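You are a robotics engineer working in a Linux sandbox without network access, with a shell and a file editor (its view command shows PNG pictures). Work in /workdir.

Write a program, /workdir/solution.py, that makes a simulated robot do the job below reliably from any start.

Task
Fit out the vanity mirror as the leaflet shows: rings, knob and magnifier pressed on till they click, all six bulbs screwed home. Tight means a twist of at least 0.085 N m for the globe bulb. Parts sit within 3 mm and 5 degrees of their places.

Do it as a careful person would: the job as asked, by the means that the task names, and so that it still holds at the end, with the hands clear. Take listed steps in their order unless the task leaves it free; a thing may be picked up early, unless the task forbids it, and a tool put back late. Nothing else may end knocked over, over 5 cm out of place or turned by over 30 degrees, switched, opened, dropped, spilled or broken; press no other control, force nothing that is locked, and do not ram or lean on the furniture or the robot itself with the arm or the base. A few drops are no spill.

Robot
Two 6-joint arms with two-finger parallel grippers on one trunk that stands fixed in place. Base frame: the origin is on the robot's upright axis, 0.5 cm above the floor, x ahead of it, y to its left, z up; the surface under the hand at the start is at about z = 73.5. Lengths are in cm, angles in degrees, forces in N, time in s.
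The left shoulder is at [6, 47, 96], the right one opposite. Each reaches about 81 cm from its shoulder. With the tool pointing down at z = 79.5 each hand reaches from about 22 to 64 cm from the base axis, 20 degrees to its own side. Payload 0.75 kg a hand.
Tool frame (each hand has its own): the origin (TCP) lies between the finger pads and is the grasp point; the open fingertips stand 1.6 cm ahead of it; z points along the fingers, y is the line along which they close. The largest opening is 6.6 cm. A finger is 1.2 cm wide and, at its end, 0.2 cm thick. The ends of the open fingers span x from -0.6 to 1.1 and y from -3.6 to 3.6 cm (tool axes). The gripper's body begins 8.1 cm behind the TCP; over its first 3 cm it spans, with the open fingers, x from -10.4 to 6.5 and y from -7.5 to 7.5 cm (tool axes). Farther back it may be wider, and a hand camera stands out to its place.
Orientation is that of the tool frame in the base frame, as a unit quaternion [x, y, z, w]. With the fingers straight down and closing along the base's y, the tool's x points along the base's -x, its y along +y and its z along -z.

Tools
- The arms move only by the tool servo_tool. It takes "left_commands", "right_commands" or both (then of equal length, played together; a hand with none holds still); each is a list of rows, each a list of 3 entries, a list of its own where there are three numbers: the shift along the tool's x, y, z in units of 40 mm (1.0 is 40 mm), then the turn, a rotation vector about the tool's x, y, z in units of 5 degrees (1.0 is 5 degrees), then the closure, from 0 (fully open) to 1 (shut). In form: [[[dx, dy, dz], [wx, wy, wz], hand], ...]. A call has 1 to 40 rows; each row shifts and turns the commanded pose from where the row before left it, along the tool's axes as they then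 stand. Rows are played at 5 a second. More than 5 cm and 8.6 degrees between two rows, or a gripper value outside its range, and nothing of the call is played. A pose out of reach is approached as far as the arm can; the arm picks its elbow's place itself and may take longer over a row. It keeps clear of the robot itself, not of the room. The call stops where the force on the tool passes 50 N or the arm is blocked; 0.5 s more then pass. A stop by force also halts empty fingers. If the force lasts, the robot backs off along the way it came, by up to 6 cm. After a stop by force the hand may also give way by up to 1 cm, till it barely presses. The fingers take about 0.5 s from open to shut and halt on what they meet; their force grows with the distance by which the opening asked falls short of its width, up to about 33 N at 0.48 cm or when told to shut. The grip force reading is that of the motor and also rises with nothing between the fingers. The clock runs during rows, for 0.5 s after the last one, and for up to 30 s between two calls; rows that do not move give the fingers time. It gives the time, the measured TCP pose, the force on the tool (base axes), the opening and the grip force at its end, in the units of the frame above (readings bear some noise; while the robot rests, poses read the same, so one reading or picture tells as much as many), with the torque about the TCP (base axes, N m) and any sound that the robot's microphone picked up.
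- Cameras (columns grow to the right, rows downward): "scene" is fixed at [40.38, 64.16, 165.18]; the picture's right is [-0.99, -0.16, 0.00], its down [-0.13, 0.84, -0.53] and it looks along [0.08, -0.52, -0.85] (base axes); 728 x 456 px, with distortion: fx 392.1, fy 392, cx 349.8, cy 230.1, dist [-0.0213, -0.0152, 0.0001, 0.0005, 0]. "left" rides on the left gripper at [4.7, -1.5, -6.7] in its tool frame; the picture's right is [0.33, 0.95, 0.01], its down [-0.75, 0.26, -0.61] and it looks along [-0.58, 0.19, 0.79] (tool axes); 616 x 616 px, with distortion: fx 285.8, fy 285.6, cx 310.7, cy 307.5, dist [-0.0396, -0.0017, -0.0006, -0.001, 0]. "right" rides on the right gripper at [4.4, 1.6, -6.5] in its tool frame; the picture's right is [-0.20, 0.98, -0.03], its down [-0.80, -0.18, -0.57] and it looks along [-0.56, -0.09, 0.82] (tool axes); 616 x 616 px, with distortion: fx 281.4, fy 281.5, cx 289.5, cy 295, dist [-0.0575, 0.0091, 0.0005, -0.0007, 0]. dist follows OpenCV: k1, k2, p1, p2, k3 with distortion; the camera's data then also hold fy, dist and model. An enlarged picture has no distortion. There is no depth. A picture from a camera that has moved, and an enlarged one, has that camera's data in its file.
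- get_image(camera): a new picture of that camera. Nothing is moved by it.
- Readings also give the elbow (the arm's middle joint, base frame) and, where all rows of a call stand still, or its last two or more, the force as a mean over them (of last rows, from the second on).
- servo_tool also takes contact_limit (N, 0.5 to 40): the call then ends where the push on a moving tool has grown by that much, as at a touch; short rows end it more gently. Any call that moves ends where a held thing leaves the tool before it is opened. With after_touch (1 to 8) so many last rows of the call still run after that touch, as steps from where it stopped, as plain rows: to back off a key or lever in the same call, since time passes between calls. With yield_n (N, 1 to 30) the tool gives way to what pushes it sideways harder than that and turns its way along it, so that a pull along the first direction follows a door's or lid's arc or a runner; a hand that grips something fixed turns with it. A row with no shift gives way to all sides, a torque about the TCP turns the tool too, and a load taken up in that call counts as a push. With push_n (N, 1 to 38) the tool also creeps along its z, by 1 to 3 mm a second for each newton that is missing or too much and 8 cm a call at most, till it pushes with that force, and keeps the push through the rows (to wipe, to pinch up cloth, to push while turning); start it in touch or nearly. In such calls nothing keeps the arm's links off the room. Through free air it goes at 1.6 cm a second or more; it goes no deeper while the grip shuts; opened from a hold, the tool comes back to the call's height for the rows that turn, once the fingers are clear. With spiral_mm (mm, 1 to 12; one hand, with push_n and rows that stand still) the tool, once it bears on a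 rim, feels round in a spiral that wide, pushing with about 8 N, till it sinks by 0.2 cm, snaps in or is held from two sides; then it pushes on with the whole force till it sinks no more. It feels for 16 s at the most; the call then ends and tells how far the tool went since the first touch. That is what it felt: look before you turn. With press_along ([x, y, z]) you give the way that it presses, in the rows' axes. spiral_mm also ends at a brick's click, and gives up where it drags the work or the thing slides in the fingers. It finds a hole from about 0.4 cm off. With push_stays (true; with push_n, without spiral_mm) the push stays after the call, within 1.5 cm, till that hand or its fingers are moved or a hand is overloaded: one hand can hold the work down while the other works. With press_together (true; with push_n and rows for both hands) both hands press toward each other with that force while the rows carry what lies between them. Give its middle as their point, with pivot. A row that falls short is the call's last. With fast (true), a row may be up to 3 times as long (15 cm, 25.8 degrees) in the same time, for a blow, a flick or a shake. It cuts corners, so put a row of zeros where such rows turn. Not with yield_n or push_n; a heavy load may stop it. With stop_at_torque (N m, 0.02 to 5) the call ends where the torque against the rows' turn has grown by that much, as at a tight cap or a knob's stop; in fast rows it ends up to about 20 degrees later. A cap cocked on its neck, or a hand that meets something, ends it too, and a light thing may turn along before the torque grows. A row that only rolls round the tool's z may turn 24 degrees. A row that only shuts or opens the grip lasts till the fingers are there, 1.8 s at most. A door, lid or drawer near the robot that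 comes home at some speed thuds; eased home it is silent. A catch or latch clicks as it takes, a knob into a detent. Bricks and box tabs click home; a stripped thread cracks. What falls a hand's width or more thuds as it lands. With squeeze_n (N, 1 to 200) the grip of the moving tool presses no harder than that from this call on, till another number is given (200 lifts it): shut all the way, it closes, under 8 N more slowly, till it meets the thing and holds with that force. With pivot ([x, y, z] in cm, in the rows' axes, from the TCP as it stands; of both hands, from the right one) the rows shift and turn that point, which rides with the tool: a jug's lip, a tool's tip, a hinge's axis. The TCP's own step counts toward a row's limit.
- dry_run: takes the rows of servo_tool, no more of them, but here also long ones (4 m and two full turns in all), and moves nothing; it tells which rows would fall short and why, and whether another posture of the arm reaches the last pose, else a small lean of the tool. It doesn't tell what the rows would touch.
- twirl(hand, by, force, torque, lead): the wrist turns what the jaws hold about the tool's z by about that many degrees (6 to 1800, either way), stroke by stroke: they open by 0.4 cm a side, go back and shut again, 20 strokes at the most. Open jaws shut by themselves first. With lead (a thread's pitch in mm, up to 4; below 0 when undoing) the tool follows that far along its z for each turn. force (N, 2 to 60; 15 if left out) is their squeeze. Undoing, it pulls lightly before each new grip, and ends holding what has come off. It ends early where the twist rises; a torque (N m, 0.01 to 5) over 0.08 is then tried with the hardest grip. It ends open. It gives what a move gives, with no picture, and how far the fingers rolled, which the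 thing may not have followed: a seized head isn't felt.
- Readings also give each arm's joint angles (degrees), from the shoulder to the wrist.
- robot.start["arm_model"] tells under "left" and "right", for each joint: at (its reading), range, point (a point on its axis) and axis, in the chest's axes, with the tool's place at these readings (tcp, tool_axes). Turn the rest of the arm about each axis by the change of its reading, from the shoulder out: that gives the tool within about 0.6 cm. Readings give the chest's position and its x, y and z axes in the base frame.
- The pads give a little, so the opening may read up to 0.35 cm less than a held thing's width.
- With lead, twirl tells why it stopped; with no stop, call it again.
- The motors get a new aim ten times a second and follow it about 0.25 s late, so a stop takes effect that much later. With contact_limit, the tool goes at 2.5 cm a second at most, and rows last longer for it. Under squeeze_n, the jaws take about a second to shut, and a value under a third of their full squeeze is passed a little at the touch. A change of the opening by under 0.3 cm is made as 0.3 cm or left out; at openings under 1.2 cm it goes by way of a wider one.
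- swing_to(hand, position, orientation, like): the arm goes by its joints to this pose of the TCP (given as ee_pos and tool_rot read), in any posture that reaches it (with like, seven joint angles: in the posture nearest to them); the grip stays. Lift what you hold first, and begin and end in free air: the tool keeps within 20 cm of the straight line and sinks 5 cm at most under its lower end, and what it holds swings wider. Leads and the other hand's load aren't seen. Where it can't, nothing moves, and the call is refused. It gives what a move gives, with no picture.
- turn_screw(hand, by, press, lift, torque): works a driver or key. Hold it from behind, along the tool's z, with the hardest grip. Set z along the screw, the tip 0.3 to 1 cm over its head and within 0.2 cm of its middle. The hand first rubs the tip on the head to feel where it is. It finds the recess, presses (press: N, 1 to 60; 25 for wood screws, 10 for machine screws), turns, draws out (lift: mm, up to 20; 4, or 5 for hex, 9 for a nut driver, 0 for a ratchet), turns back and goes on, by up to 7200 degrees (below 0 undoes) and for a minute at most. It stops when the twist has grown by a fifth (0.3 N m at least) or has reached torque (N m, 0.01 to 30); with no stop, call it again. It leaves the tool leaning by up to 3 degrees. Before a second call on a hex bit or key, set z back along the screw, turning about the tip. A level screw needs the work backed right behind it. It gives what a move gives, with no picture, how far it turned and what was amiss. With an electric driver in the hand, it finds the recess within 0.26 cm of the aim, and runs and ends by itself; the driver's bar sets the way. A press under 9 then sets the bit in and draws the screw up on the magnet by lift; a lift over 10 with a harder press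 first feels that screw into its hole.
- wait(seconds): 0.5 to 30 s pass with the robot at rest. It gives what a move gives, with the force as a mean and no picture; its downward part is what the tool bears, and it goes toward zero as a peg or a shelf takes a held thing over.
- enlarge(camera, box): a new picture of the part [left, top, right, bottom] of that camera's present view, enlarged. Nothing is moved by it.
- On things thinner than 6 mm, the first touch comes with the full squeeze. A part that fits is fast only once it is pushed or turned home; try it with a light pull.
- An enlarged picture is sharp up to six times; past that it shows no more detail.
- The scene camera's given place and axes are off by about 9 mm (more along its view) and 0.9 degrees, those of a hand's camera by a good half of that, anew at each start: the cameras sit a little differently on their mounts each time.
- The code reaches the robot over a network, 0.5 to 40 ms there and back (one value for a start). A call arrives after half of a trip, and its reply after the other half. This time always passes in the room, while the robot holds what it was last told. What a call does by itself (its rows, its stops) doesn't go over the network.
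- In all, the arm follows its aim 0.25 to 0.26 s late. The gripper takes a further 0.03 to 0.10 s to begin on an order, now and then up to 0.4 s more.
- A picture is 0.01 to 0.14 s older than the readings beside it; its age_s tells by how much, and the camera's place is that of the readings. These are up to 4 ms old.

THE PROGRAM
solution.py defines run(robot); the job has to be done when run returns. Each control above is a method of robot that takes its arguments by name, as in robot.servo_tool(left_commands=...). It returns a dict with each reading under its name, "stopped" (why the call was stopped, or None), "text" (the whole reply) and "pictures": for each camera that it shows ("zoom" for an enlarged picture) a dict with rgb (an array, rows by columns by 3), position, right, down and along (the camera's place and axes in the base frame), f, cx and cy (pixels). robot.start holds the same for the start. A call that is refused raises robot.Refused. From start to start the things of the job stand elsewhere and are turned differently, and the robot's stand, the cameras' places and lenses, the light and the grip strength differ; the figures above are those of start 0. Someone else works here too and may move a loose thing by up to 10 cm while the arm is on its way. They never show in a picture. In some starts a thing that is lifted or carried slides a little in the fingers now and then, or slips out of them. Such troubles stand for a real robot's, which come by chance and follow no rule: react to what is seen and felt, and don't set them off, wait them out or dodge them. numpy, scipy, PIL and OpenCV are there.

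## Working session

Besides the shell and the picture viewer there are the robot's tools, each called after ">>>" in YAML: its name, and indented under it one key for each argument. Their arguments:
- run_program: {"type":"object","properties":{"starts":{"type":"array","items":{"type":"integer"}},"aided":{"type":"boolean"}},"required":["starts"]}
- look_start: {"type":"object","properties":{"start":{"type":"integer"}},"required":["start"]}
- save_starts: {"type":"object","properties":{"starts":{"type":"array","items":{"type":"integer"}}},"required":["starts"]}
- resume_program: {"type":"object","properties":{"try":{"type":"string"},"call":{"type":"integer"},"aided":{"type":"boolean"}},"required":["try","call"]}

Start 0 reads:
t: 0.0
left_ee_pos: [37.91, 25.32, 103.14]
left_tool_rot: [0.0, 1.0, 0.003, -0.005]
left_wrist_force: [-0.4, -0.4, 0.6]
left_torque: [-0.01, -0.02, -0.01]
left_grip_width: 6.6
left_grip_force: 0.1
left_joint angles: [34.2, 5.7, 0.0, 88.4, 0.0, 86.6, 34.1]
left_elbow: [13.42, 42.01, 125.31]
right_ee_pos: [34.22, -9.08, 100.68]
right_tool_rot: [0.0, 1.0, -0.005, -0.004]
right_wrist_force: [1.1, 0.4, 1.2]
right_torque: [0.0, 0.03, -0.04]
right_grip_width: 6.6
right_grip_force: 0.1
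right_joint angles: [53.3, 23.8, 0.0, 66.9, 0.0, 90.1, 53.3]
right_elbow: [16.5, -32.9, 121.01]
chest position: [-0.0, -0.02, 96.01]
chest axes: [[1.0, 0.0, 0.0], [0.0, 1.0, 0.0], [0.0, 0.0, 1.0]]
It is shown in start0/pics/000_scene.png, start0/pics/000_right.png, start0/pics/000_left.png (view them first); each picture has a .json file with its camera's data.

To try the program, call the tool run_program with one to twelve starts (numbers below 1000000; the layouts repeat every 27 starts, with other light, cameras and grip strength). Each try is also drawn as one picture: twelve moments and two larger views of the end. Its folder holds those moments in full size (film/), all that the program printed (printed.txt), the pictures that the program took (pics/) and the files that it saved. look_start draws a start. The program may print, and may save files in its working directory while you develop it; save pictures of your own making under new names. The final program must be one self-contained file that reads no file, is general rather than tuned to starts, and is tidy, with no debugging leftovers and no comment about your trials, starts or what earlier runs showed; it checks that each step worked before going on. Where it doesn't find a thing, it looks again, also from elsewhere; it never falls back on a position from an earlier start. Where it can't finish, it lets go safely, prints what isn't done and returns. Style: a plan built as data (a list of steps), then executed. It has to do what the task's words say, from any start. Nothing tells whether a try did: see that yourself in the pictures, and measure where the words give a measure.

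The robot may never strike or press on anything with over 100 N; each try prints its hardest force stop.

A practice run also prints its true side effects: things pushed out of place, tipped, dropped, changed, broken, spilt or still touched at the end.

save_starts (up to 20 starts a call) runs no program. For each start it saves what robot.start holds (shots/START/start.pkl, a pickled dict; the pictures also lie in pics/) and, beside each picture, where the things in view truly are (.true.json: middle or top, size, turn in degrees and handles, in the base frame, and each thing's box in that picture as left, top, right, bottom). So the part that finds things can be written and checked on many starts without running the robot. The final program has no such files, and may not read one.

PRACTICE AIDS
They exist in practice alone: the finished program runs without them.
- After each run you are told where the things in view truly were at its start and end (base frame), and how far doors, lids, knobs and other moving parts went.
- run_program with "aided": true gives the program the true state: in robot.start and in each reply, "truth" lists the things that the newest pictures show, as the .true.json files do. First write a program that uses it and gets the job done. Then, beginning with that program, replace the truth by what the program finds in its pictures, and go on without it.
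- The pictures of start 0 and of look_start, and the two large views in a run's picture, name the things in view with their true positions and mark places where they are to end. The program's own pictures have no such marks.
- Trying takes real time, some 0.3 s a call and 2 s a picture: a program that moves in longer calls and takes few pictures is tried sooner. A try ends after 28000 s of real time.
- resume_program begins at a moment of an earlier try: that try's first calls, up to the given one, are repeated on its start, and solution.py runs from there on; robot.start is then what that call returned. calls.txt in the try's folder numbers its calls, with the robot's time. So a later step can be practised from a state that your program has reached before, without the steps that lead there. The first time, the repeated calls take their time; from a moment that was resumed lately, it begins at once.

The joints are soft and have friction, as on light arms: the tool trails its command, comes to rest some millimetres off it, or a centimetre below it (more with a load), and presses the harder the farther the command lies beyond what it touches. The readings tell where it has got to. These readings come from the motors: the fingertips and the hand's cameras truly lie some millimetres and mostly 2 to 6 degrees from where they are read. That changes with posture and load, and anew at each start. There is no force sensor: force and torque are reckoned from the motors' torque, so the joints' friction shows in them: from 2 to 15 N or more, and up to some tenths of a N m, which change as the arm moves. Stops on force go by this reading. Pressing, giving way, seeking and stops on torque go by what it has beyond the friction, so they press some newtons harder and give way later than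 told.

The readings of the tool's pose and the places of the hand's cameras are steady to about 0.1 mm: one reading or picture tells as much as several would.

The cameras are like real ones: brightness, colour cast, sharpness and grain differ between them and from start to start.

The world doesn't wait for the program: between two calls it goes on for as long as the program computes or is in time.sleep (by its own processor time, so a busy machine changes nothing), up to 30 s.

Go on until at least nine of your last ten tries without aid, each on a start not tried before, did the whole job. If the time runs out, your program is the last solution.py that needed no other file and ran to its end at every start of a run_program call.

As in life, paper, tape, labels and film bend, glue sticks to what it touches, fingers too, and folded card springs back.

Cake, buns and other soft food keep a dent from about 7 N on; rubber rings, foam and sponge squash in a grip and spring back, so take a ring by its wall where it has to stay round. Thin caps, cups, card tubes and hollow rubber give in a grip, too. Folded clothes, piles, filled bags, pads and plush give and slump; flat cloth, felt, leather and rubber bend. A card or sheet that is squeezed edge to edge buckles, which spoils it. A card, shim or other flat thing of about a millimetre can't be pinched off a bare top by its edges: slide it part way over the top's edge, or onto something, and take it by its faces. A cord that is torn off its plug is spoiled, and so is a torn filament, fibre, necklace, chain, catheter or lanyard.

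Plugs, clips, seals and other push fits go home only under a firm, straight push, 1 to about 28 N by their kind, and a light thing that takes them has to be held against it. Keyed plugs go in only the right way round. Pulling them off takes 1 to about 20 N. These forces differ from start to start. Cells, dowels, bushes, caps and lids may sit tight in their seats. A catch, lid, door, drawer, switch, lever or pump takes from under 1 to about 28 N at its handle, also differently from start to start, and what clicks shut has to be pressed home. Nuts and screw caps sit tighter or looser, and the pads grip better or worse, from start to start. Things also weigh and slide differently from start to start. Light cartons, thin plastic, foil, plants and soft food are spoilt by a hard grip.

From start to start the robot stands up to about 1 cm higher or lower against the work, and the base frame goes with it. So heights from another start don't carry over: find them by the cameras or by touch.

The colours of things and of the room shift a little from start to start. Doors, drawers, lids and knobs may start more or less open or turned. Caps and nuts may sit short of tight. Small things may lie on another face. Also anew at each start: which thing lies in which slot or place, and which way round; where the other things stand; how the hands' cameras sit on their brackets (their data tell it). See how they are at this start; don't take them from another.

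```bash
cd /workdir; ls -laR . | head -50; cat start0/pics/*.json; nproc; free -g; python3 -c "import cv2, scipy, numpy; print(cv2.__version__, scipy.__version__, numpy.__version__)"
```

```text
.:
total 16
drwxr-xr-x  4 agent agent 4096 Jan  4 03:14 .
drwxr-xr-x 22 root  root  4096 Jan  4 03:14 ..
drwxr-xr-x  2 agent agent 4096 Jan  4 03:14 pics
drwxr-xr-x  3 agent agent 4096 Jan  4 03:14 start0

./pics:
total 8
drwxr-xr-x 2 agent agent 4096 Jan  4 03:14 .
drwxr-xr-x 4 agent agent 4096 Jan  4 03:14 ..

./start0:
total 12
drwxr-xr-x 3 agent agent 4096 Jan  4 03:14 .
drwxr-xr-x 4 agent agent 4096 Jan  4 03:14 ..
drwxr-xr-x 2 agent agent 4096 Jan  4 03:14 pics

./start0/pics:
total 1332
drwxr-xr-x 2 agent agent   4096 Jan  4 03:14 .
drwxr-xr-x 3 agent agent   4096 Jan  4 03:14 ..
-rw-r--r-- 1 agent agent    275 Jan  1  1970 000_left.json
-rw-r--r-- 1 agent agent 449200 Jan  1  1970 000_left.png
-rw-r--r-- 1 agent agent    275 Jan  1  1970 000_right.json
-rw-r--r-- 1 agent agent 450314 Jan  1  1970 000_right.png
-rw-r--r-- 1 agent agent    273 Jan  1  1970 000_scene.json
-rw-r--r-- 1 agent agent 441165 Jan  1  1970 000_scene.png
{"position": [33.15, 23.79, 109.78], "right": [-0.3262, 0.9453, 0.0012], "down": [0.7555, 0.2599, 0.6013], "along": [0.5681, 0.1972, -0.799], "f": 285.8, "cx": 310.7, "cy": 307.5, "fy": 285.6, "dist": [-0.0396, -0.0017, -0.0006, -0.001, 0], "model": "radial", "age_s": 0.027}{"position": [29.78, -7.36, 107.27], "right": [0.2019, 0.9793, 0.0141], "down": [0.8092, -0.1749, 0.561], "along": [0.5518, -0.1019, -0.8277], "f": 281.4, "cx": 289.5, "cy": 295.0, "fy": 281.5, "dist": [-0.0575, 0.0091, 0.0005, -0.0007, 0], "model": "radial", "age_s": 0.033}{"position": [40.38, 64.16, 165.18], "right": [-0.9879, -0.1552, 0.0], "down": [-0.1318, 0.8389, -0.528],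 "along": [0.082, -0.5216, -0.8492], "f": 392.1, "cx": 349.8, "cy": 230.1, "fy": 392.0, "dist": [-0.0213, -0.0152, 0.0001, 0.0005, 0], "model": "radial", "age_s": 0.03}2
               total        used        free      shared  buff/cache   available
Mem:               3           0           3           0           0           3
Swap:              0           0           0
4.12.0 1.16.1 2.3.5
```

View /workdir/start0/pics/000_scene.png

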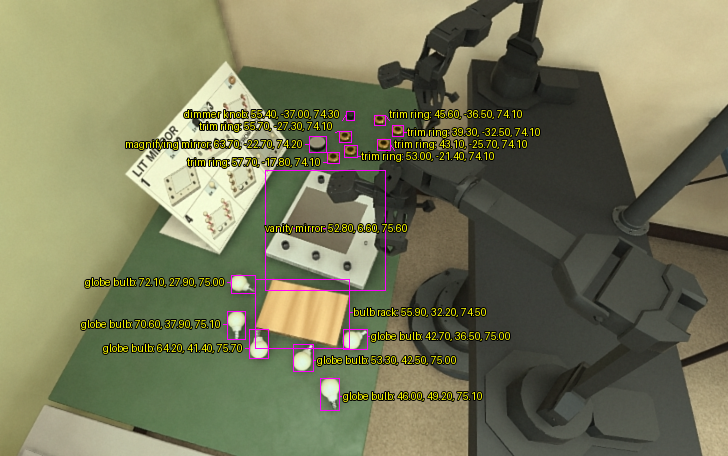

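View /workdir/start0/pics/000_right.png

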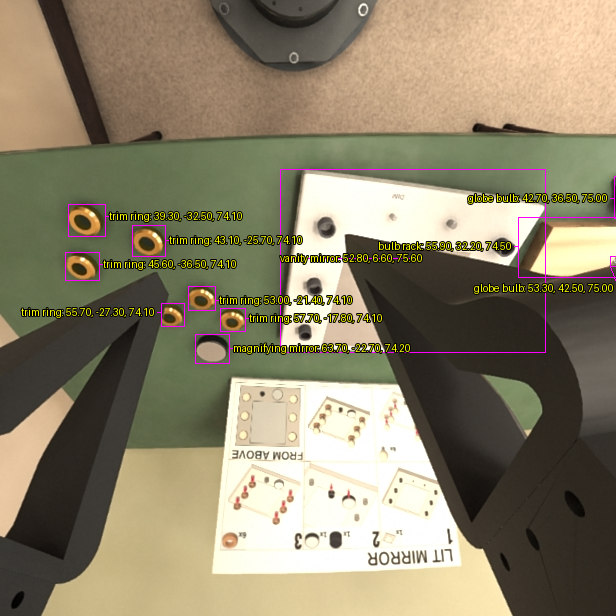

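View /workdir/start0/pics/000_left.png

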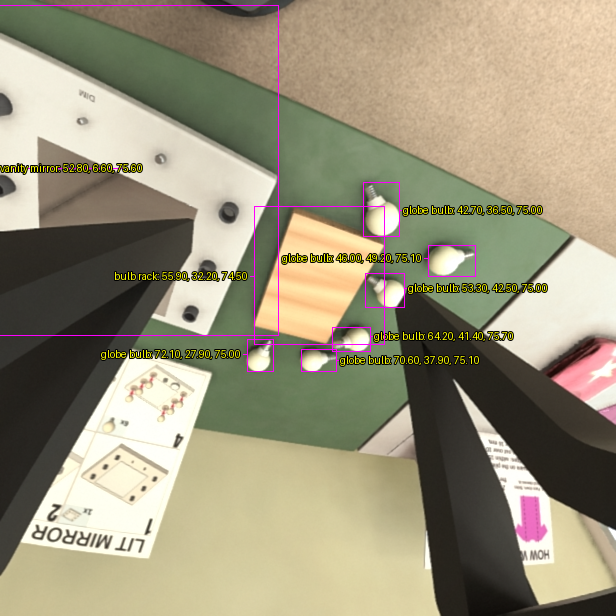

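>>> save_starts:
  starts: [0,1,2,3,4,5,6,7,8,9,10,11,12,13,14,15,16,17,18,19]

```text
shots/0: start.pkl, pics/000_scene.true.json, pics/000_right.true.json, pics/000_left.true.json
shots/1: start.pkl, 
shots/2: start.pkl, pics/000_scene.true.json, pics/000_right.true.json, pics/000_left.true.json
shots/3: start.pkl, pics/000_scene.true.json, pics/000_right.true.json, pics/000_left.true.json
shots/4: start.pkl, pics/000_scene.true.json, pics/000_right.true.json, pics/000_left.true.json
shots/5: start.pkl, pics/000_scene.true.json, pics/000_right.true.json, pics/000_left.true.json
shots/6: start.pkl, pics/000_scene.true.json, pics/000_right.true.json, pics/000_left.true.json
shots/7: start.pkl, 
shots/8: start.pkl, pics/000_scene.true.json, pics/000_right.true.json, pics/000_left.true.json
shots/9: start.pkl, pics/000_scene.true.json, pics/000_right.true.json, pics/000_left.true.json
shots/10: start.pkl, pics/000_scene.true.json, pics/000_right.true.json, pics/000_left.true.json
shots/11: start.pkl, 
shots/12: start.pkl, pics/000_scene.true.json, pics/000_right.true.json, pics/000_left.true.json
shots/13: start.pkl, pics/000_scene.true.json, pics/000_right.true.json, pics/000_left.true.json
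shots/14: start.pkl, pics/000_scene.true.json, pics/000_right.true.json, pics/000_left.true.json
shots/15: start.pkl, pics/000_scene.true.json, pics/000_right.true.json, pics/000_left.true.json
shots/16: start.pkl, 
shots/17: start.pkl, pics/000_scene.true.json, pics/000_right.true.json, pics/000_left.true.json
shots/18: start.pkl, pics/000_scene.true.json, pics/000_right.true.json, pics/000_left.true.json
shots/19: start.pkl, pics/000_scene.true.json, pics/000_right.true.json, pics/000_left.true.json
```

>>> look_start:
  start: 1

```text
t: 0.0
left_ee_pos: [26.91, 10.82, 107.28]
left_tool_rot: [0.001, 1.0, 0.005, -0.004]
left_wrist_force: [-0.3, -0.5, 0.3]
left_torque: [0.0, -0.01, 0.0]
left_grip_width: 6.6
left_grip_force: 0.0
left_joint angles: [60.0, 12.4, 0.0, 71.4, 0.1, 96.9, 59.8]
left_elbow: [12.1, 36.39, 124.0]
right_ee_pos: [32.47, -14.21, 105.5]
right_tool_rot: [-0.001, 1.0, -0.003, -0.004]
right_wrist_force: [0.0, 0.4, 0.0]
right_torque: [0.03, 0.04, 0.01]
right_grip_width: 6.6
right_grip_force: 0.0
right_joint angles: [51.1, 12.7, 0.0, 74.5, 0.1, 93.5, 50.9]
right_elbow: [13.8, -37.4, 124.01]
chest position: [0.01, 0.01, 96.01]
chest axes: [[1.0, 0.0, 0.0], [0.0, 1.0, 0.0], [0.0, 0.0, 1.0]]
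pictures: runs/002_start1/pics/000_scene.png, runs/002_start1/pics/000_right.png, runs/002_start1/pics/000_left.png
```

```bash
cd /workdir; ls -R shots/0 shots/1 runs; cat shots/0/pics/000_scene.true.json; python3 -c "
import pickle
d=pickle.load(open('shots/0/start.pkl','rb'))
for k,v in d.items():
    if k=='pictures':
        for c,p in v.items():
            print(c,{a:(b.shape if a=='rgb' else b) for a,b in p.items()})
    else: print(k,v)
"
```

```text
runs:
002_start1

runs/002_start1:
pics

runs/002_start1/pics:
000_left.json
000_left.png
000_right.json
000_right.png
000_scene.json
000_scene.png

shots/0:
pics
start.pkl

shots/0/pics:
000_left.json
000_left.png
000_left.true.json
000_right.json
000_right.png
000_right.true.json
000_scene.json
000_scene.png
000_scene.true.json

shots/1:
pics
start.pkl

shots/1/pics:
000_left.json
000_left.png
000_right.json
000_right.png
000_scene.json
000_scene.png
{"time_s": 0.0, "things": [{"name": "vanity mirror", "centre": [52.8, 6.6, 75.6], "size": [30.0, 27.0, 4.2], "yaw": -102.0, "tilt": 0, "foot_top_z": [73.5, 77.7], "box": [265, 170, 385, 290]}, {"name": "trim ring", "centre": [57.7, -17.8, 74.1], "size": [3.8, 3.6, 1.3], "yaw": -90.0, "tilt": 0, "foot_top_z": [73.5, 74.8], "box": [327, 152, 339, 163]}, {"name": "trim ring", "centre": [45.6, -36.5, 74.1], "size": [3.8, 3.6, 1.3], "yaw": -11.0, "tilt": 0, "foot_top_z": [73.5, 74.8], "box": [374, 115, 385, 125]}, {"name": "trim ring", "centre": [43.1, -25.7, 74.1], "size": [3.8, 3.6, 1.3], "yaw": 157.0, "tilt": 0, "foot_top_z": [73.5, 74.8], "box": [377, 139, 390, 150]}, {"name": "trim ring", "centre": [53.0, -21.4, 74.1], "size": [3.8, 3.6, 1.3], "yaw": -124.0, "tilt": 0, "foot_top_z": [73.5, 74.8], "box": [344, 145, 357, 157]}, {"name": "trim ring", "centre": [39.3, -32.5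, 74.1], "size": [3.8, 3.6, 1.3], "yaw": -60.0, "tilt": 0, "foot_top_z": [73.5, 74.8], "box": [392, 125, 403, 136]}, {"name": "trim ring", "centre": [55.7, -27.3, 74.1], "size": [3.8, 3.6, 1.3], "yaw": -63.0, "tilt": 0, "foot_top_z": [73.5, 74.8], "box": [339, 131, 351, 142]}, {"name": "globe bulb", "centre": [72.1, 27.9, 75.0], "size": [4.0, 3.8, 6.5], "yaw": 75.0, "tilt": 72, "foot_top_z": [72.2, 77.8], "box": [231, 275, 255, 293]}, {"name": "globe bulb", "centre": [53.3, 42.5, 75.0], "size": [4.0, 3.8, 6.5], "yaw": 165.0, "tilt": 72, "foot_top_z": [72.2, 77.8], "box": [293, 344, 313, 371]}, {"name": "globe bulb", "centre": [64.2, 41.4, 75.7], "size": [4.0, 3.8, 6.5], "yaw": -163.0, "tilt": 108, "foot_top_z": [72.9, 78.5], "box": [249, 329, 268, 358]}, {"name": "globe bulb", "centre": [70.6, 37.9, 75.1], "size": [4.0, 3.8, 6.5], "yaw": 17.0, "tilt": 80, "foot_top_z": [72.6, 77.5], "box": [227, 311, 245, 339]}, {"name": "globe bulb", "centre": [46.0, 49.2, 75.1], "size": [4.0, 3.8, 6.5], "yaw": 26.0, "tilt": 80, "foot_top_z": [72.6, 77.5], "box": [320, 378, 339, 410]}, {"name": "globe bulb", "centre": [42.7, 36.5, 75.0], "size": [4.0, 3.8, 6.5], "yaw": 148.0, "tilt": 72, "foot_top_z": [71.4, 78.5], "box": [343, 329, 367, 349]}, {"name": "dimmer knob", "centre": [55.4, -37.0, 74.3], "size": [2.6, 2.6, 1.8], "yaw": 28.0, "tilt": 0, "foot_top_z": [73.5, 75.2], "box": [346, 111, 354, 120]}, {"name": "magnifying mirror", "centre": [63.7, -22.7, 74.2], "size": [5.4, 5.4, 1.5], "yaw": 172.0, "tilt": 0, "foot_top_z": [73.5, 75.0], "box": [309, 136, 326, 152]}, {"name": "bulb rack", "centre": [55.9, 32.2, 74.5], "size": [12.4, 19.4, 2.1], "yaw": 86.0, "tilt": 180, "foot_top_z": [73.5, 75.6], "box": [255, 279, 349, 348]}]}stopped None
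text t: 0.0
left_ee_pos: [37.91, 25.32, 103.14]
left_tool_rot: [0.0, 1.0, 0.003, -0.005]
left_wrist_force: [-0.4, -0.4, 0.6]
left_torque: [-0.01, -0.02, -0.01]
left_grip_width: 6.6
left_grip_force: 0.1
left_joint angles: [34.2, 5.7, 0.0, 88.4, 0.0, 86.6, 34.1]
left_elbow: [13.42, 42.01, 125.31]
right_ee_pos: [34.22, -9.08, 100.68]
right_tool_rot: [0.0, 1.0, -0.005, -0.004]
right_wrist_force: [1.1, 0.4, 1.2]
right_torque: [0.0, 0.03, -0.04]
right_grip_width: 6.6
right_grip_force: 0.1
right_joint angles: [53.3, 23.8, 0.0, 66.9, 0.0, 90.1, 53.3]
right_elbow: [16.5, -32.9, 121.01]
chest position: [-0.0, -0.02, 96.01]
chest axes: [[1.0, 0.0, 0.0], [0.0, 1.0, 0.0], [0.0, 0.0, 1.0]]
t 0.0
left_ee_pos [37.91, 25.32, 103.14]
left_tool_rot [0.0, 1.0, 0.003, -0.005]
left_wrist_force [-0.4, -0.4, 0.6]
left_torque [-0.01, -0.02, -0.01]
left_grip_width 6.6
left_grip_force 0.1
left_joint angles [34.2, 5.7, 0.0, 88.4, 0.0, 86.6, 34.1]
left_elbow [13.42, 42.01, 125.31]
right_ee_pos [34.22, -9.08, 100.68]
right_tool_rot [0.0, 1.0, -0.005, -0.004]
right_wrist_force [1.1, 0.4, 1.2]
right_torque [0.0, 0.03, -0.04]
right_grip_width 6.6
right_grip_force 0.1
right_joint angles [53.3, 23.8, 0.0, 66.9, 0.0, 90.1, 53.3]
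right_elbow [16.5, -32.9, 121.01]
chest position [-0.0, -0.02, 96.01]
chest axes [[1.0, 0.0, 0.0], [0.0, 1.0, 0.0], [0.0, 0.0, 1.0]]
scene {'position': array([ 40.38,  64.16, 165.18]), 'right': array([-0.9879, -0.1552,  0.    ]), 'down': array([-0.1318,  0.8389, -0.528 ]), 'along': array([ 0.082 , -0.5216, -0.8492]), 'f': 392.1, 'cx': 349.8, 'cy': 230.1, 'fy': 392.0, 'dist': array([-0.0213, -0.0152,  0.0001,  0.0005,  0.    ]), 'model': 'radial', 'age_s': 0.03, 'rgb': (456, 728, 3)}
right {'position': array([ 29.78,  -7.36, 107.27]), 'right': array([0.2019, 0.9793, 0.0141]), 'down': array([ 0.8092, -0.1749,  0.561 ]), 'along': array([ 0.5518, -0.1019, -0.8277]), 'f': 281.4, 'cx': 289.5, 'cy': 295.0, 'fy': 281.5, 'dist': array([-0.0575,  0.0091,  0.0005, -0.0007,  0.    ]), 'model': 'radial', 'age_s': 0.033, 'rgb': (616, 616, 3)}
left {'position': array([ 33.15,  23.79, 109.78]), 'right': array([-0.3262,  0.9453,  0.0012]), 'down': array([0.7555, 0.2599, 0.6013]), 'along': array([ 0.5681,  0.1972, -0.799 ]), 'f': 285.8, 'cx': 310.7, 'cy': 307.5, 'fy': 285.6, 'dist': array([-0.0396, -0.0017, -0.0006, -0.001 ,  0.    ]), 'model': 'radial', 'age_s': 0.027, 'rgb': (616, 616, 3)}
arm_model {'left': {'at': [34.22, 5.72, 0.0, 88.38, -0.01, 86.64, 34.13], 'range': [[-175.0, 175.0], [-104.0, 70.0], [0.0, 0.0], [2.0, 178.0], [-175.0, 175.0], [-105.0, 126.0], [-175.0, 175.0]], 'point': [[6.0, 47.0, -4.8], [6.0, 47.0, 0.0], [6.0, 47.0, 0.0], [13.37, 41.99, 29.26], [29.87, 30.77, 27.83], [38.11, 25.16, 27.11], [38.0, 25.23, 16.64]], 'axis': [[0.0, 0.0, -1.0], [0.5624, 0.8268, 0.0], [0.0, 0.0, 0.0], [0.5624, 0.8268, 0.0], [-0.8247, 0.561, 0.0716], [0.5624, 0.8268, 0.0002], [0.0106, -0.0075, 0.9999]], 'slides': [False, False, False, False, False, False, False], 'tcp': [37.91, 25.31, 7.14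], 'tool_axes': [[-1.0, 0.0008, 0.0098], [0.0009, 1.0, 0.0075], [-0.0098, 0.0075, -0.9999]]}, 'right': {'at': [53.34, 23.81, 0.0, 66.92, 0.01, 90.09, 53.29], 'range': [[-175.0, 175.0], [-104.0, 70.0], [0.0, 0.0], [2.0, 178.0], [-175.0, 175.0], [-105.0, 126.0], [-175.0, 175.0]], 'point': [[6.0, -47.0, -4.81], [6.0, -47.0, 0.0], [6.0, -47.0, 0.0], [16.48, -32.91, 25.04], [28.42, -16.87, 24.79], [34.39, -8.85, 24.66], [34.3, -8.97, 14.19]], 'axis': [[0.0, 0.0, 1.0], [-0.8022, 0.597, 0.0], [0.0, 0.0, 0.0], [-0.8022, 0.597, 0.0], [0.597, 0.8022, -0.0127], [-0.8022, 0.597, 0.0002], [-0.0087, -0.0113, -0.9999]], 'slides': [False, False, False, False, False, False, False], 'tcp': [34.23, -9.07, 4.69], 'tool_axes': [[-1.0, -0.0001, 0.0079], [-0.0002, 0.9999, -0.0113], [-0.0079, -0.0113, -0.9999]]}}
```

View /workdir/runs/002_start1/pics/000_scene.png

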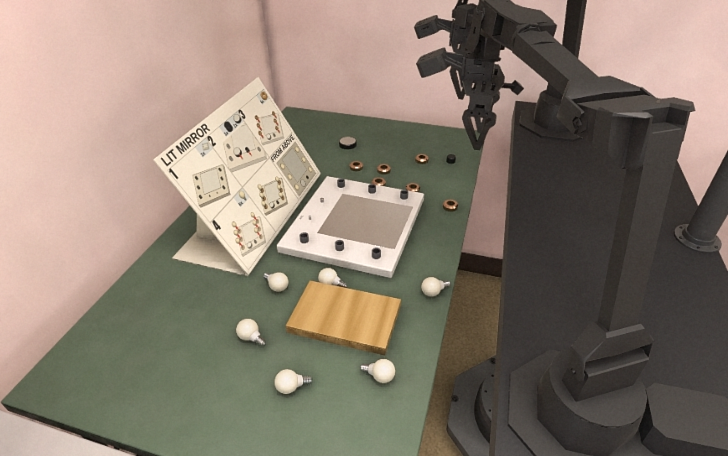

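>>> save_starts:
  starts: [20,21,22,23,24,25,26]

```text
shots/20: start.pkl, 
shots/21: start.pkl, pics/000_scene.true.json, pics/000_right.true.json, pics/000_left.true.json
shots/22: start.pkl, pics/000_scene.true.json, pics/000_right.true.json, pics/000_left.true.json
shots/23: start.pkl, pics/000_scene.true.json, pics/000_right.true.json, pics/000_left.true.json
shots/24: start.pkl, pics/000_scene.true.json, pics/000_right.true.json, pics/000_left.true.json
shots/25: start.pkl, pics/000_scene.true.json, pics/000_right.true.json, pics/000_left.true.json
shots/26: start.pkl, pics/000_scene.true.json, pics/000_right.true.json, pics/000_left.true.json
```

```bash
cd /workdir; mkdir -p tmp; cat > tmp/montage.py <<'E'
import sys, cv2, numpy as np
def montage(files, out, cols=3, scale=1.0, labels=None):
    ims=[]
    for i,f in enumerate(files):
        im=cv2.imread(f) if isinstance(f,str) else f
        im=cv2.resize(im,None,fx=scale,fy=scale,interpolation=cv2.INTER_AREA if scale<1 else cv2.INTER_CUBIC)
        lab = labels[i] if labels else (f.split('/')[-1] if isinstance(f,str) else str(i))
        cv2.putText(im,lab,(5,18),0,0.6,(0,255,255),2)
        ims.append(im)
    h=max(i.shape[0] for i in ims); w=max(i.shape[1] for i in ims)
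    rows=(len(ims)+cols-1)//cols
    M=np.zeros((rows*h,cols*w,3),np.uint8)
    for k,im in enumerate(ims):
        r,c=divmod(k,cols); M[r*h:r*h+im.shape[0],c*w:c*w+im.shape[1]]=im
    cv2.imwrite(out,M)
if __name__=='__main__':
    montage(sys.argv[4:],sys.argv[1],int(sys.argv[2]),float(sys.argv[3]))
E
python3 -c "
import sys; sys.path.insert(0,'tmp')
from montage import *
montage([f'shots/{i}/pics/000_scene.png' for i in range(0,9)],'tmp/m0.png',3,0.9,[str(i) for i in range(0,9)])
montage([f'shots/{i}/pics/000_scene.png' for i in range(9,18)],'tmp/m1.png',3,0.9,[str(i) for i in range(9,18)])
"
```

```text
(no output)
```

View /workdir/tmp/m0.png

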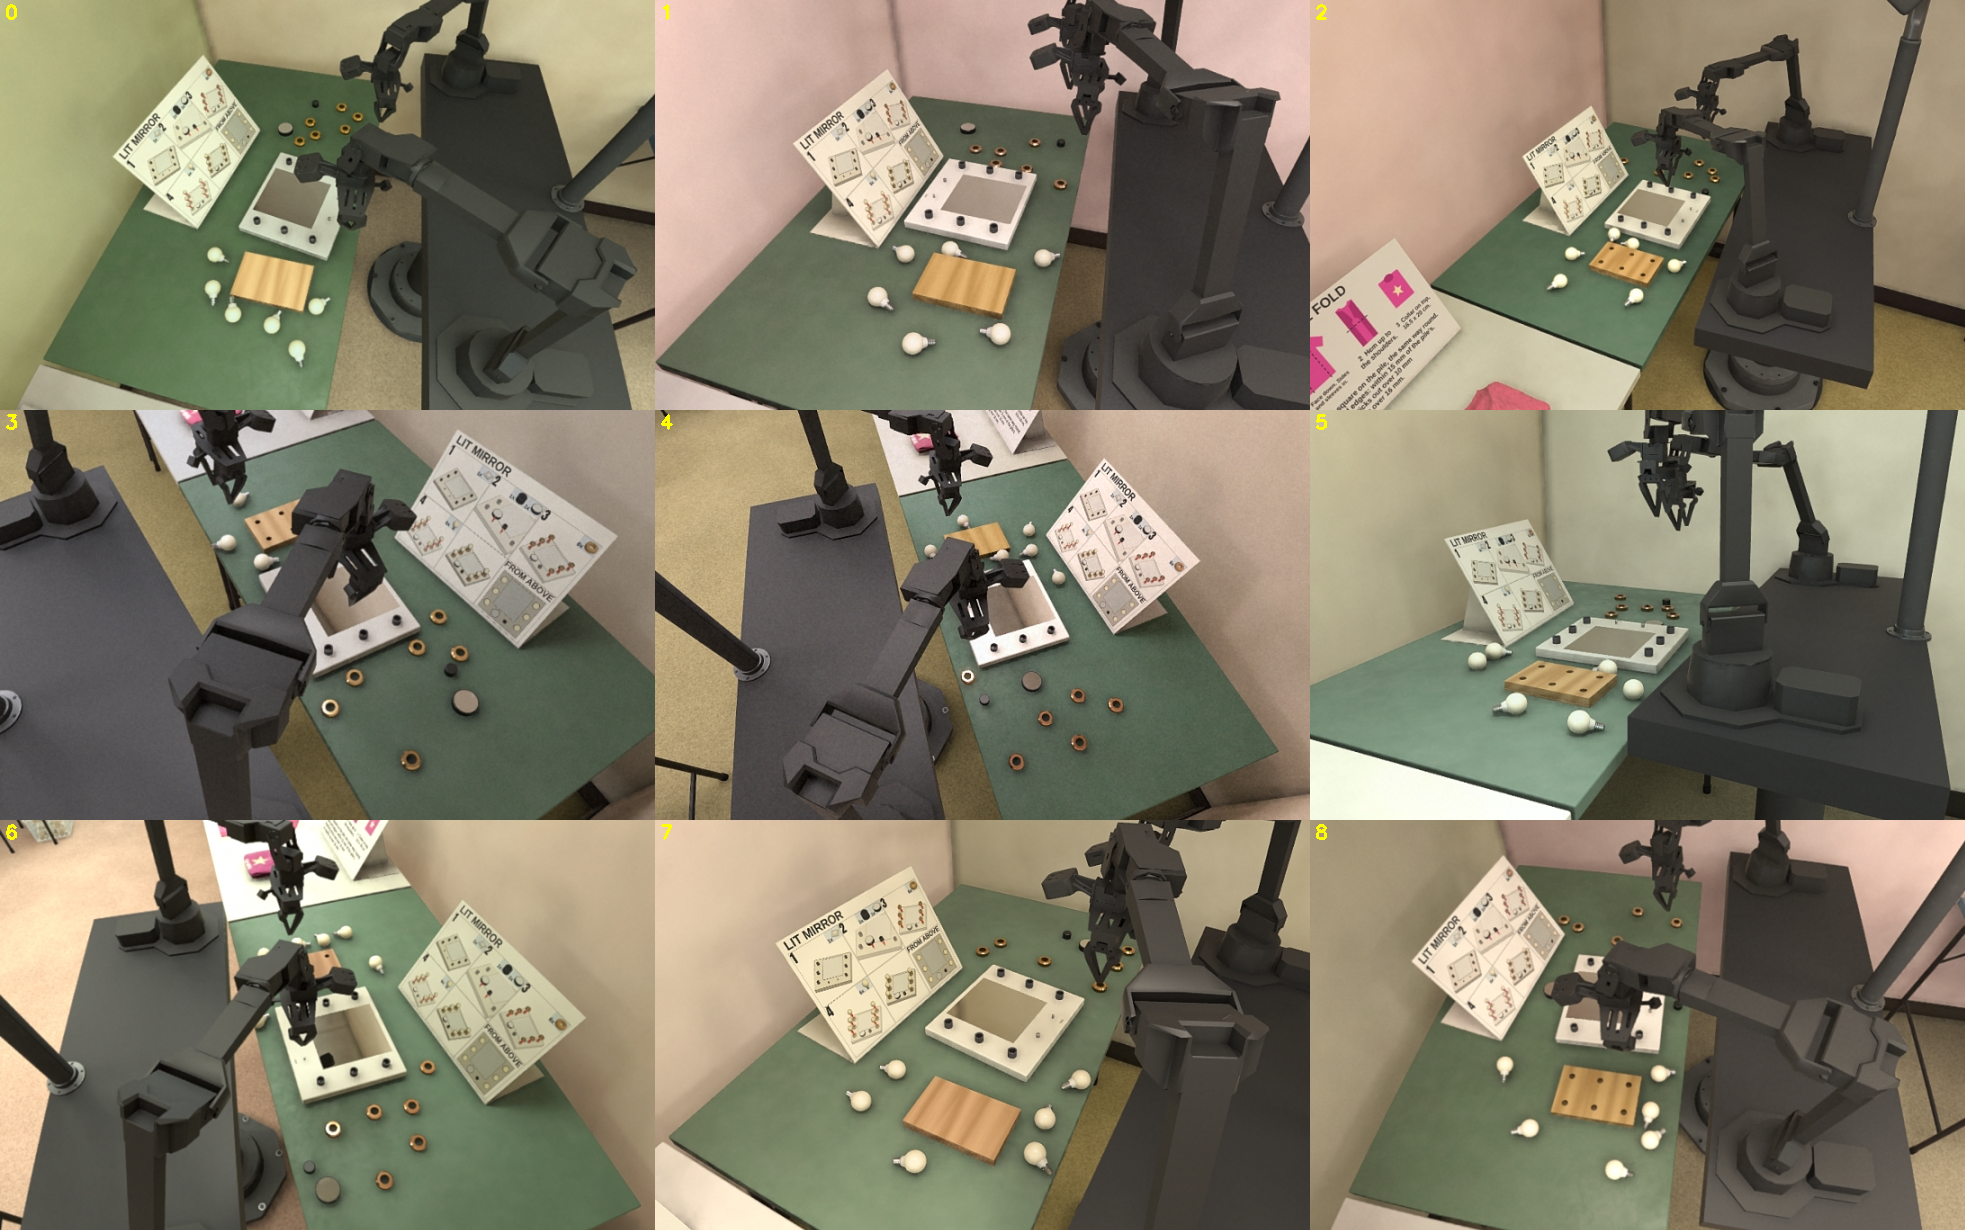

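View /workdir/tmp/m1.png

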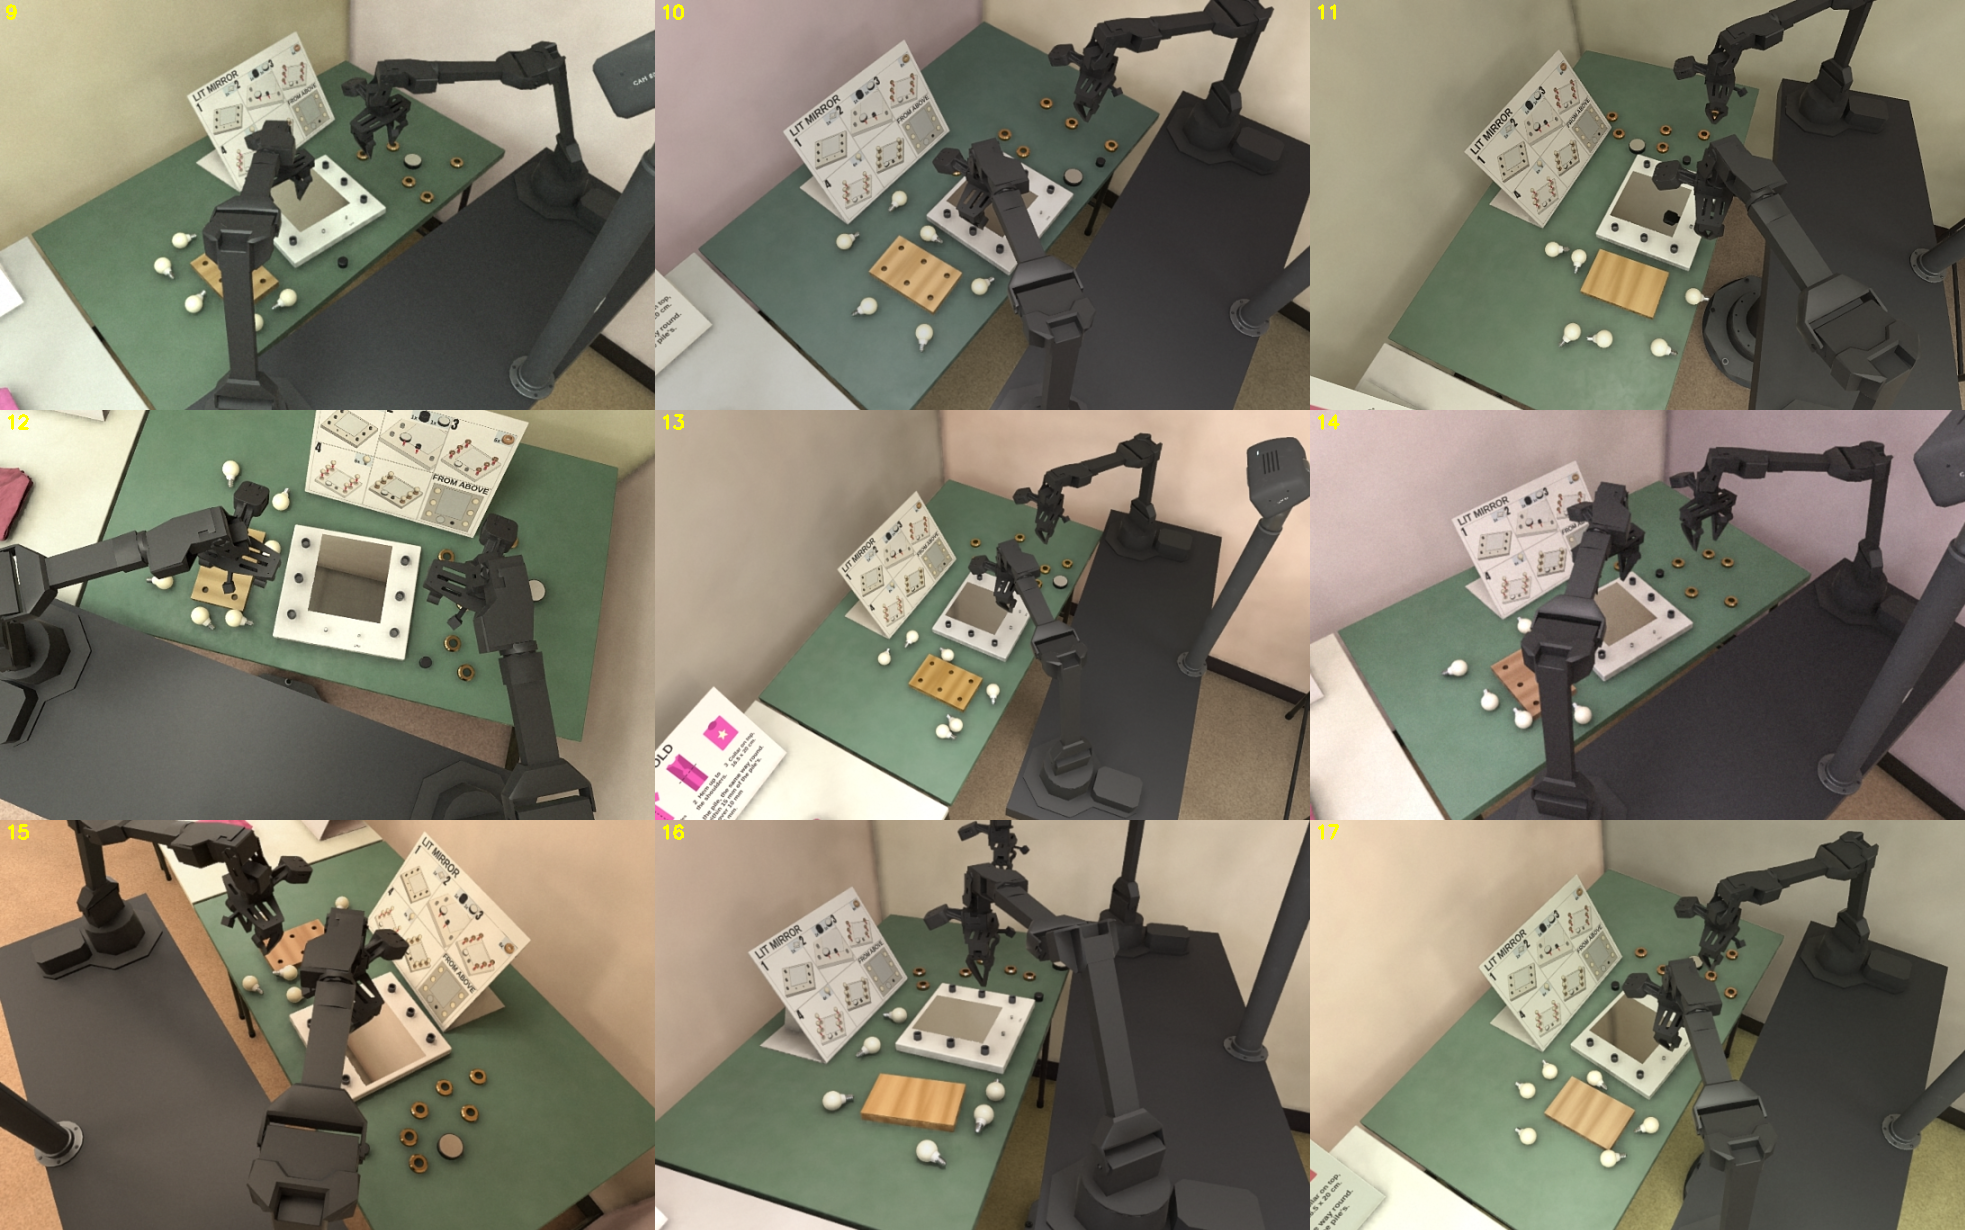

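```bash
cd /workdir; python3 -c "
import sys; sys.path.insert(0,'tmp')
from montage import *
montage([f'shots/{i}/pics/000_scene.png' for i in range(18,27)],'tmp/m2.png',3,0.8,[str(i) for i in range(18,27)])
"
python3 - <<'E'
import json,glob,os
import numpy as np
allt={}
for i in range(27):
    th={}
    for c in ['scene','left','right']:
        f=f'shots/{i}/pics/000_{c}.true.json'
        if not os.path.exists(f): continue
        for t in json.load(open(f))['things']:
            th[(t['name'],tuple(t['centre']))]=t
    if not th: continue
    s=f'{i}: '
    for (n,c),t in th.items():
        allt.setdefault(n,[]).append(list(c)+[t['yaw'],t['tilt']]+t['size'])
        if n in('vanity mirror','bulb rack'): s+=f"{n} {c} yaw {t['yaw']} tilt {t['tilt']} | "
    print(s, len(th))
for n,v in allt.items():
    v=np.array(v); print(n,len(v),'min',v.min(0),'max',v.max(0), 'tilts',sorted(set(v[:,4])))
E
```

```text
0: vanity mirror (52.8, 6.6, 75.6) yaw -102.0 tilt 0 | bulb rack (55.9, 32.2, 74.5) yaw 86.0 tilt 180 |  16
2: vanity mirror (44.5, 5.1, 75.4) yaw -96.0 tilt 0 | bulb rack (45.6, 33.9, 74.4) yaw -95.0 tilt 0 |  16
3: vanity mirror (48.3, -8.1, 76.1) yaw -97.0 tilt 0 | bulb rack (52.1, 20.9, 75.0) yaw -94.0 tilt 0 |  16
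4: vanity mirror (47.1, 2.8, 76.2) yaw -87.0 tilt 0 | bulb rack (45.7, 30.8, 75.1) yaw 93.0 tilt 180 |  16
5: vanity mirror (43.3, 13.4, 77.0) yaw 5.0 tilt 0 | bulb rack (42.6, 39.6, 75.9) yaw -89.0 tilt 0 |  16
6: vanity mirror (44.7, 4.1, 76.5) yaw -84.0 tilt 0 | bulb rack (41.3, 31.1, 75.5) yaw -83.0 tilt 0 |  16
8: vanity mirror (45.7, 7.4, 76.9) yaw -87.0 tilt 0 | bulb rack (44.1, 35.9, 75.9) yaw -89.0 tilt 0 |  16
9: vanity mirror (48.5, 0.6, 76.5) yaw -92.0 tilt 0 | bulb rack (43.4, 28.9, 75.5) yaw -86.0 tilt 0 |  16
10: vanity mirror (43.6, 0.3, 76.3) yaw -95.0 tilt 0 | bulb rack (50.9, 28.9, 75.3) yaw -90.0 tilt 0 |  16
12: vanity mirror (43.3, -9.2, 76.7) yaw -80.0 tilt 0 | bulb rack (39.3, 18.9, 75.7) yaw -84.0 tilt 0 |  16
13: vanity mirror (46.0, -2.2, 76.8) yaw -95.0 tilt 0 | bulb rack (48.7, 28.0, 75.8) yaw -97.0 tilt 0 |  16
14: vanity mirror (46.1, 2.0, 76.7) yaw -93.0 tilt 0 | bulb rack (44.9, 30.8, 75.6) yaw -90.0 tilt 0 |  16
15: vanity mirror (47.4, -6.7, 75.4) yaw 176.0 tilt 0 | bulb rack (47.3, 27.5, 74.4) yaw -93.0 tilt 0 |  16
17: vanity mirror (47.7, -2.1, 75.4) yaw -99.0 tilt 0 | bulb rack (48.4, 25.4, 74.4) yaw -93.0 tilt 180 |  16
18: vanity mirror (41.8, 4.3, 75.7) yaw -84.0 tilt 0 | bulb rack (41.9, 30.6, 74.7) yaw -85.0 tilt 0 |  16
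19: vanity mirror (47.6, 1.3, 76.6) yaw -95.0 tilt 0 | bulb rack (49.0, 30.8, 75.6) yaw -93.0 tilt 0 |  16
21: vanity mirror (50.9, -2.1, 75.8) yaw -8.0 tilt 0 | bulb rack (49.0, 25.8, 74.8) yaw -96.0 tilt 0 |  16
22: vanity mirror (43.3, -4.1, 75.7) yaw -179.0 tilt 0 | bulb rack (46.0, 24.2, 74.7) yaw -89.0 tilt 0 |  16
23: vanity mirror (48.3, 4.7, 75.7) yaw -179.0 tilt 0 | bulb rack (44.8, 29.2, 74.6) yaw -94.0 tilt 0 |  16
24: vanity mirror (45.7, -4.5, 76.8) yaw -96.0 tilt 0 | bulb rack (48.0, 22.1, 75.7) yaw -96.0 tilt 0 |  16
25: vanity mirror (40.4, -5.3, 75.5) yaw -96.0 tilt 0 | bulb rack (46.6, 24.8, 74.5) yaw -83.0 tilt 0 |  16
26: vanity mirror (40.9, -5.1, 75.7) yaw -100.0 tilt 0 | bulb rack (42.6, 19.5, 74.6) yaw -92.0 tilt 0 |  16
vanity mirror 22 min [  40.4   -9.2   75.4 -179.     0.    30.    27.     4.2] max [ 52.8  13.4  77.  176.    0.   30.   27.    4.2] tilts [np.float64(0.0)]
trim ring 132 min [  26.9  -48.1   74.  -176.     0.     3.8    3.6    1.3] max [ 71.   -3.1  75.5 178.    0.    3.8   3.6   1.3] tilts [np.float64(0.0)]
globe bulb 132 min [  25.4   -4.9   74.8 -179.     0.     4.     3.8    6.5] max [ 75.8  53.7  77.3 175.  108.    4.    3.8   6.5] tilts [np.float64(0.0), np.float64(72.0), np.float64(75.0), np.float64(76.0), np.float64(79.0), np.float64(80.0), np.float64(97.0), np.float64(108.0)]
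dimmer knob 22 min [  27.9  -48.3   74.2 -167.     0.     2.6    2.6    1.8] max [ 70.7   6.   75.7 167.    0.    2.6   2.6   1.8] tilts [np.float64(0.0)]
magnifying mirror 21 min [  26.9  -54.8   74.1 -165.     0.     5.4    5.4    1.5] max [ 68.7   6.6  75.6 172.    0.    5.4   5.4   1.5] tilts [np.float64(0.0)]
bulb rack 22 min [ 39.3  18.9  74.4 -97.    0.   12.4  19.4   2.1] max [ 55.9  39.6  75.9  93.  180.   12.4  19.4   2.1] tilts [np.float64(0.0), np.float64(180.0)]
leaflet 1 min [ 75.7   4.2  86.6 -97.    0.   42.   19.3  26.5] max [ 75.7   4.2  86.6 -97.    0.   42.   19.3  26.5] tilts [np.float64(0.0)]
```

View /workdir/tmp/m2.png

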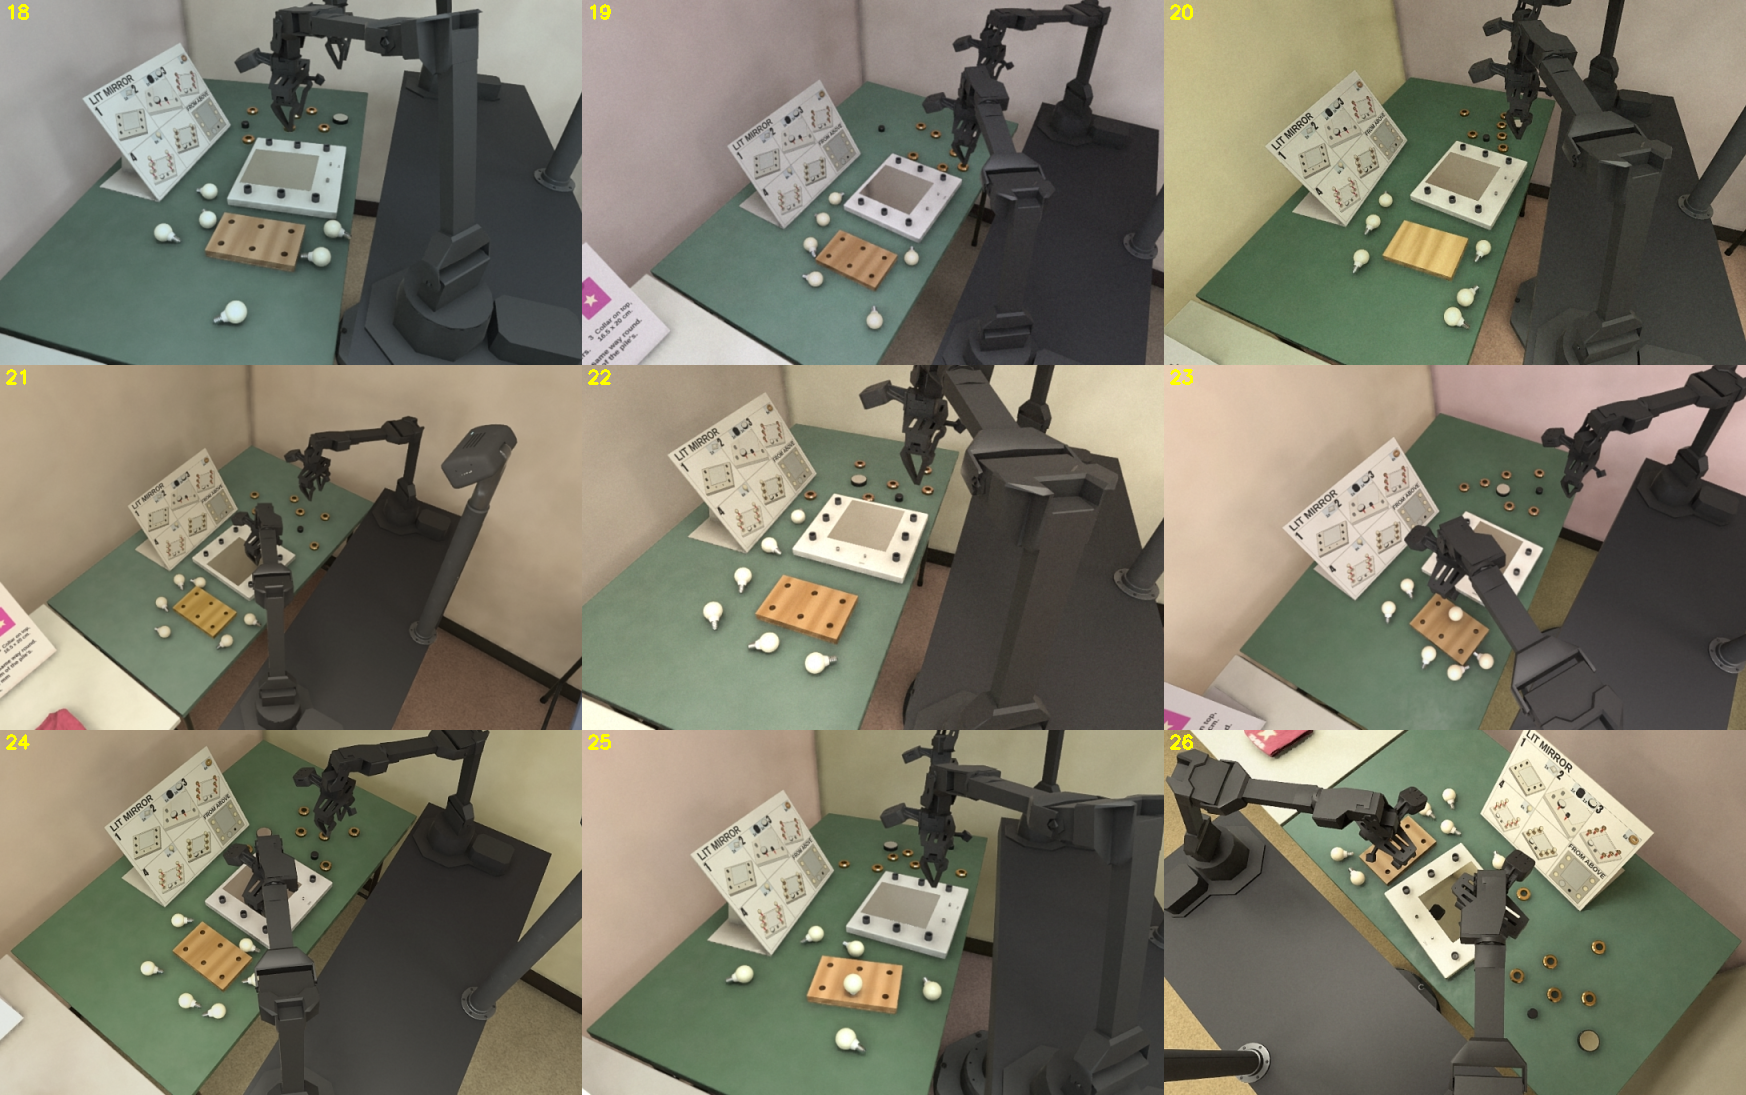

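```bash
cd /workdir; cat > solution.py <<'E'
import cv2, numpy as np
def run(robot):
    k=0
    for cam,box in [('right',[200,360,470,590]),('right',[220,370,330,480]),('right',[290,370,400,480]),('right',[220,455,330,565]),('right',[290,455,400,565]),('right',[355,370,465,480]),('right',[60,190,170,300]),('right',[150,270,260,380]),('right',[300,170,480,300])]:
        r=robot.enlarge(camera=cam,box=box)
        p=r['pictures']['zoom']
        print(r['text'],{a:(b.shape if a=='rgb' else b) for a,b in p.items()})
    print([m for m in dir(robot) if not m.startswith('_')])
E
```

```text
(no output)
```

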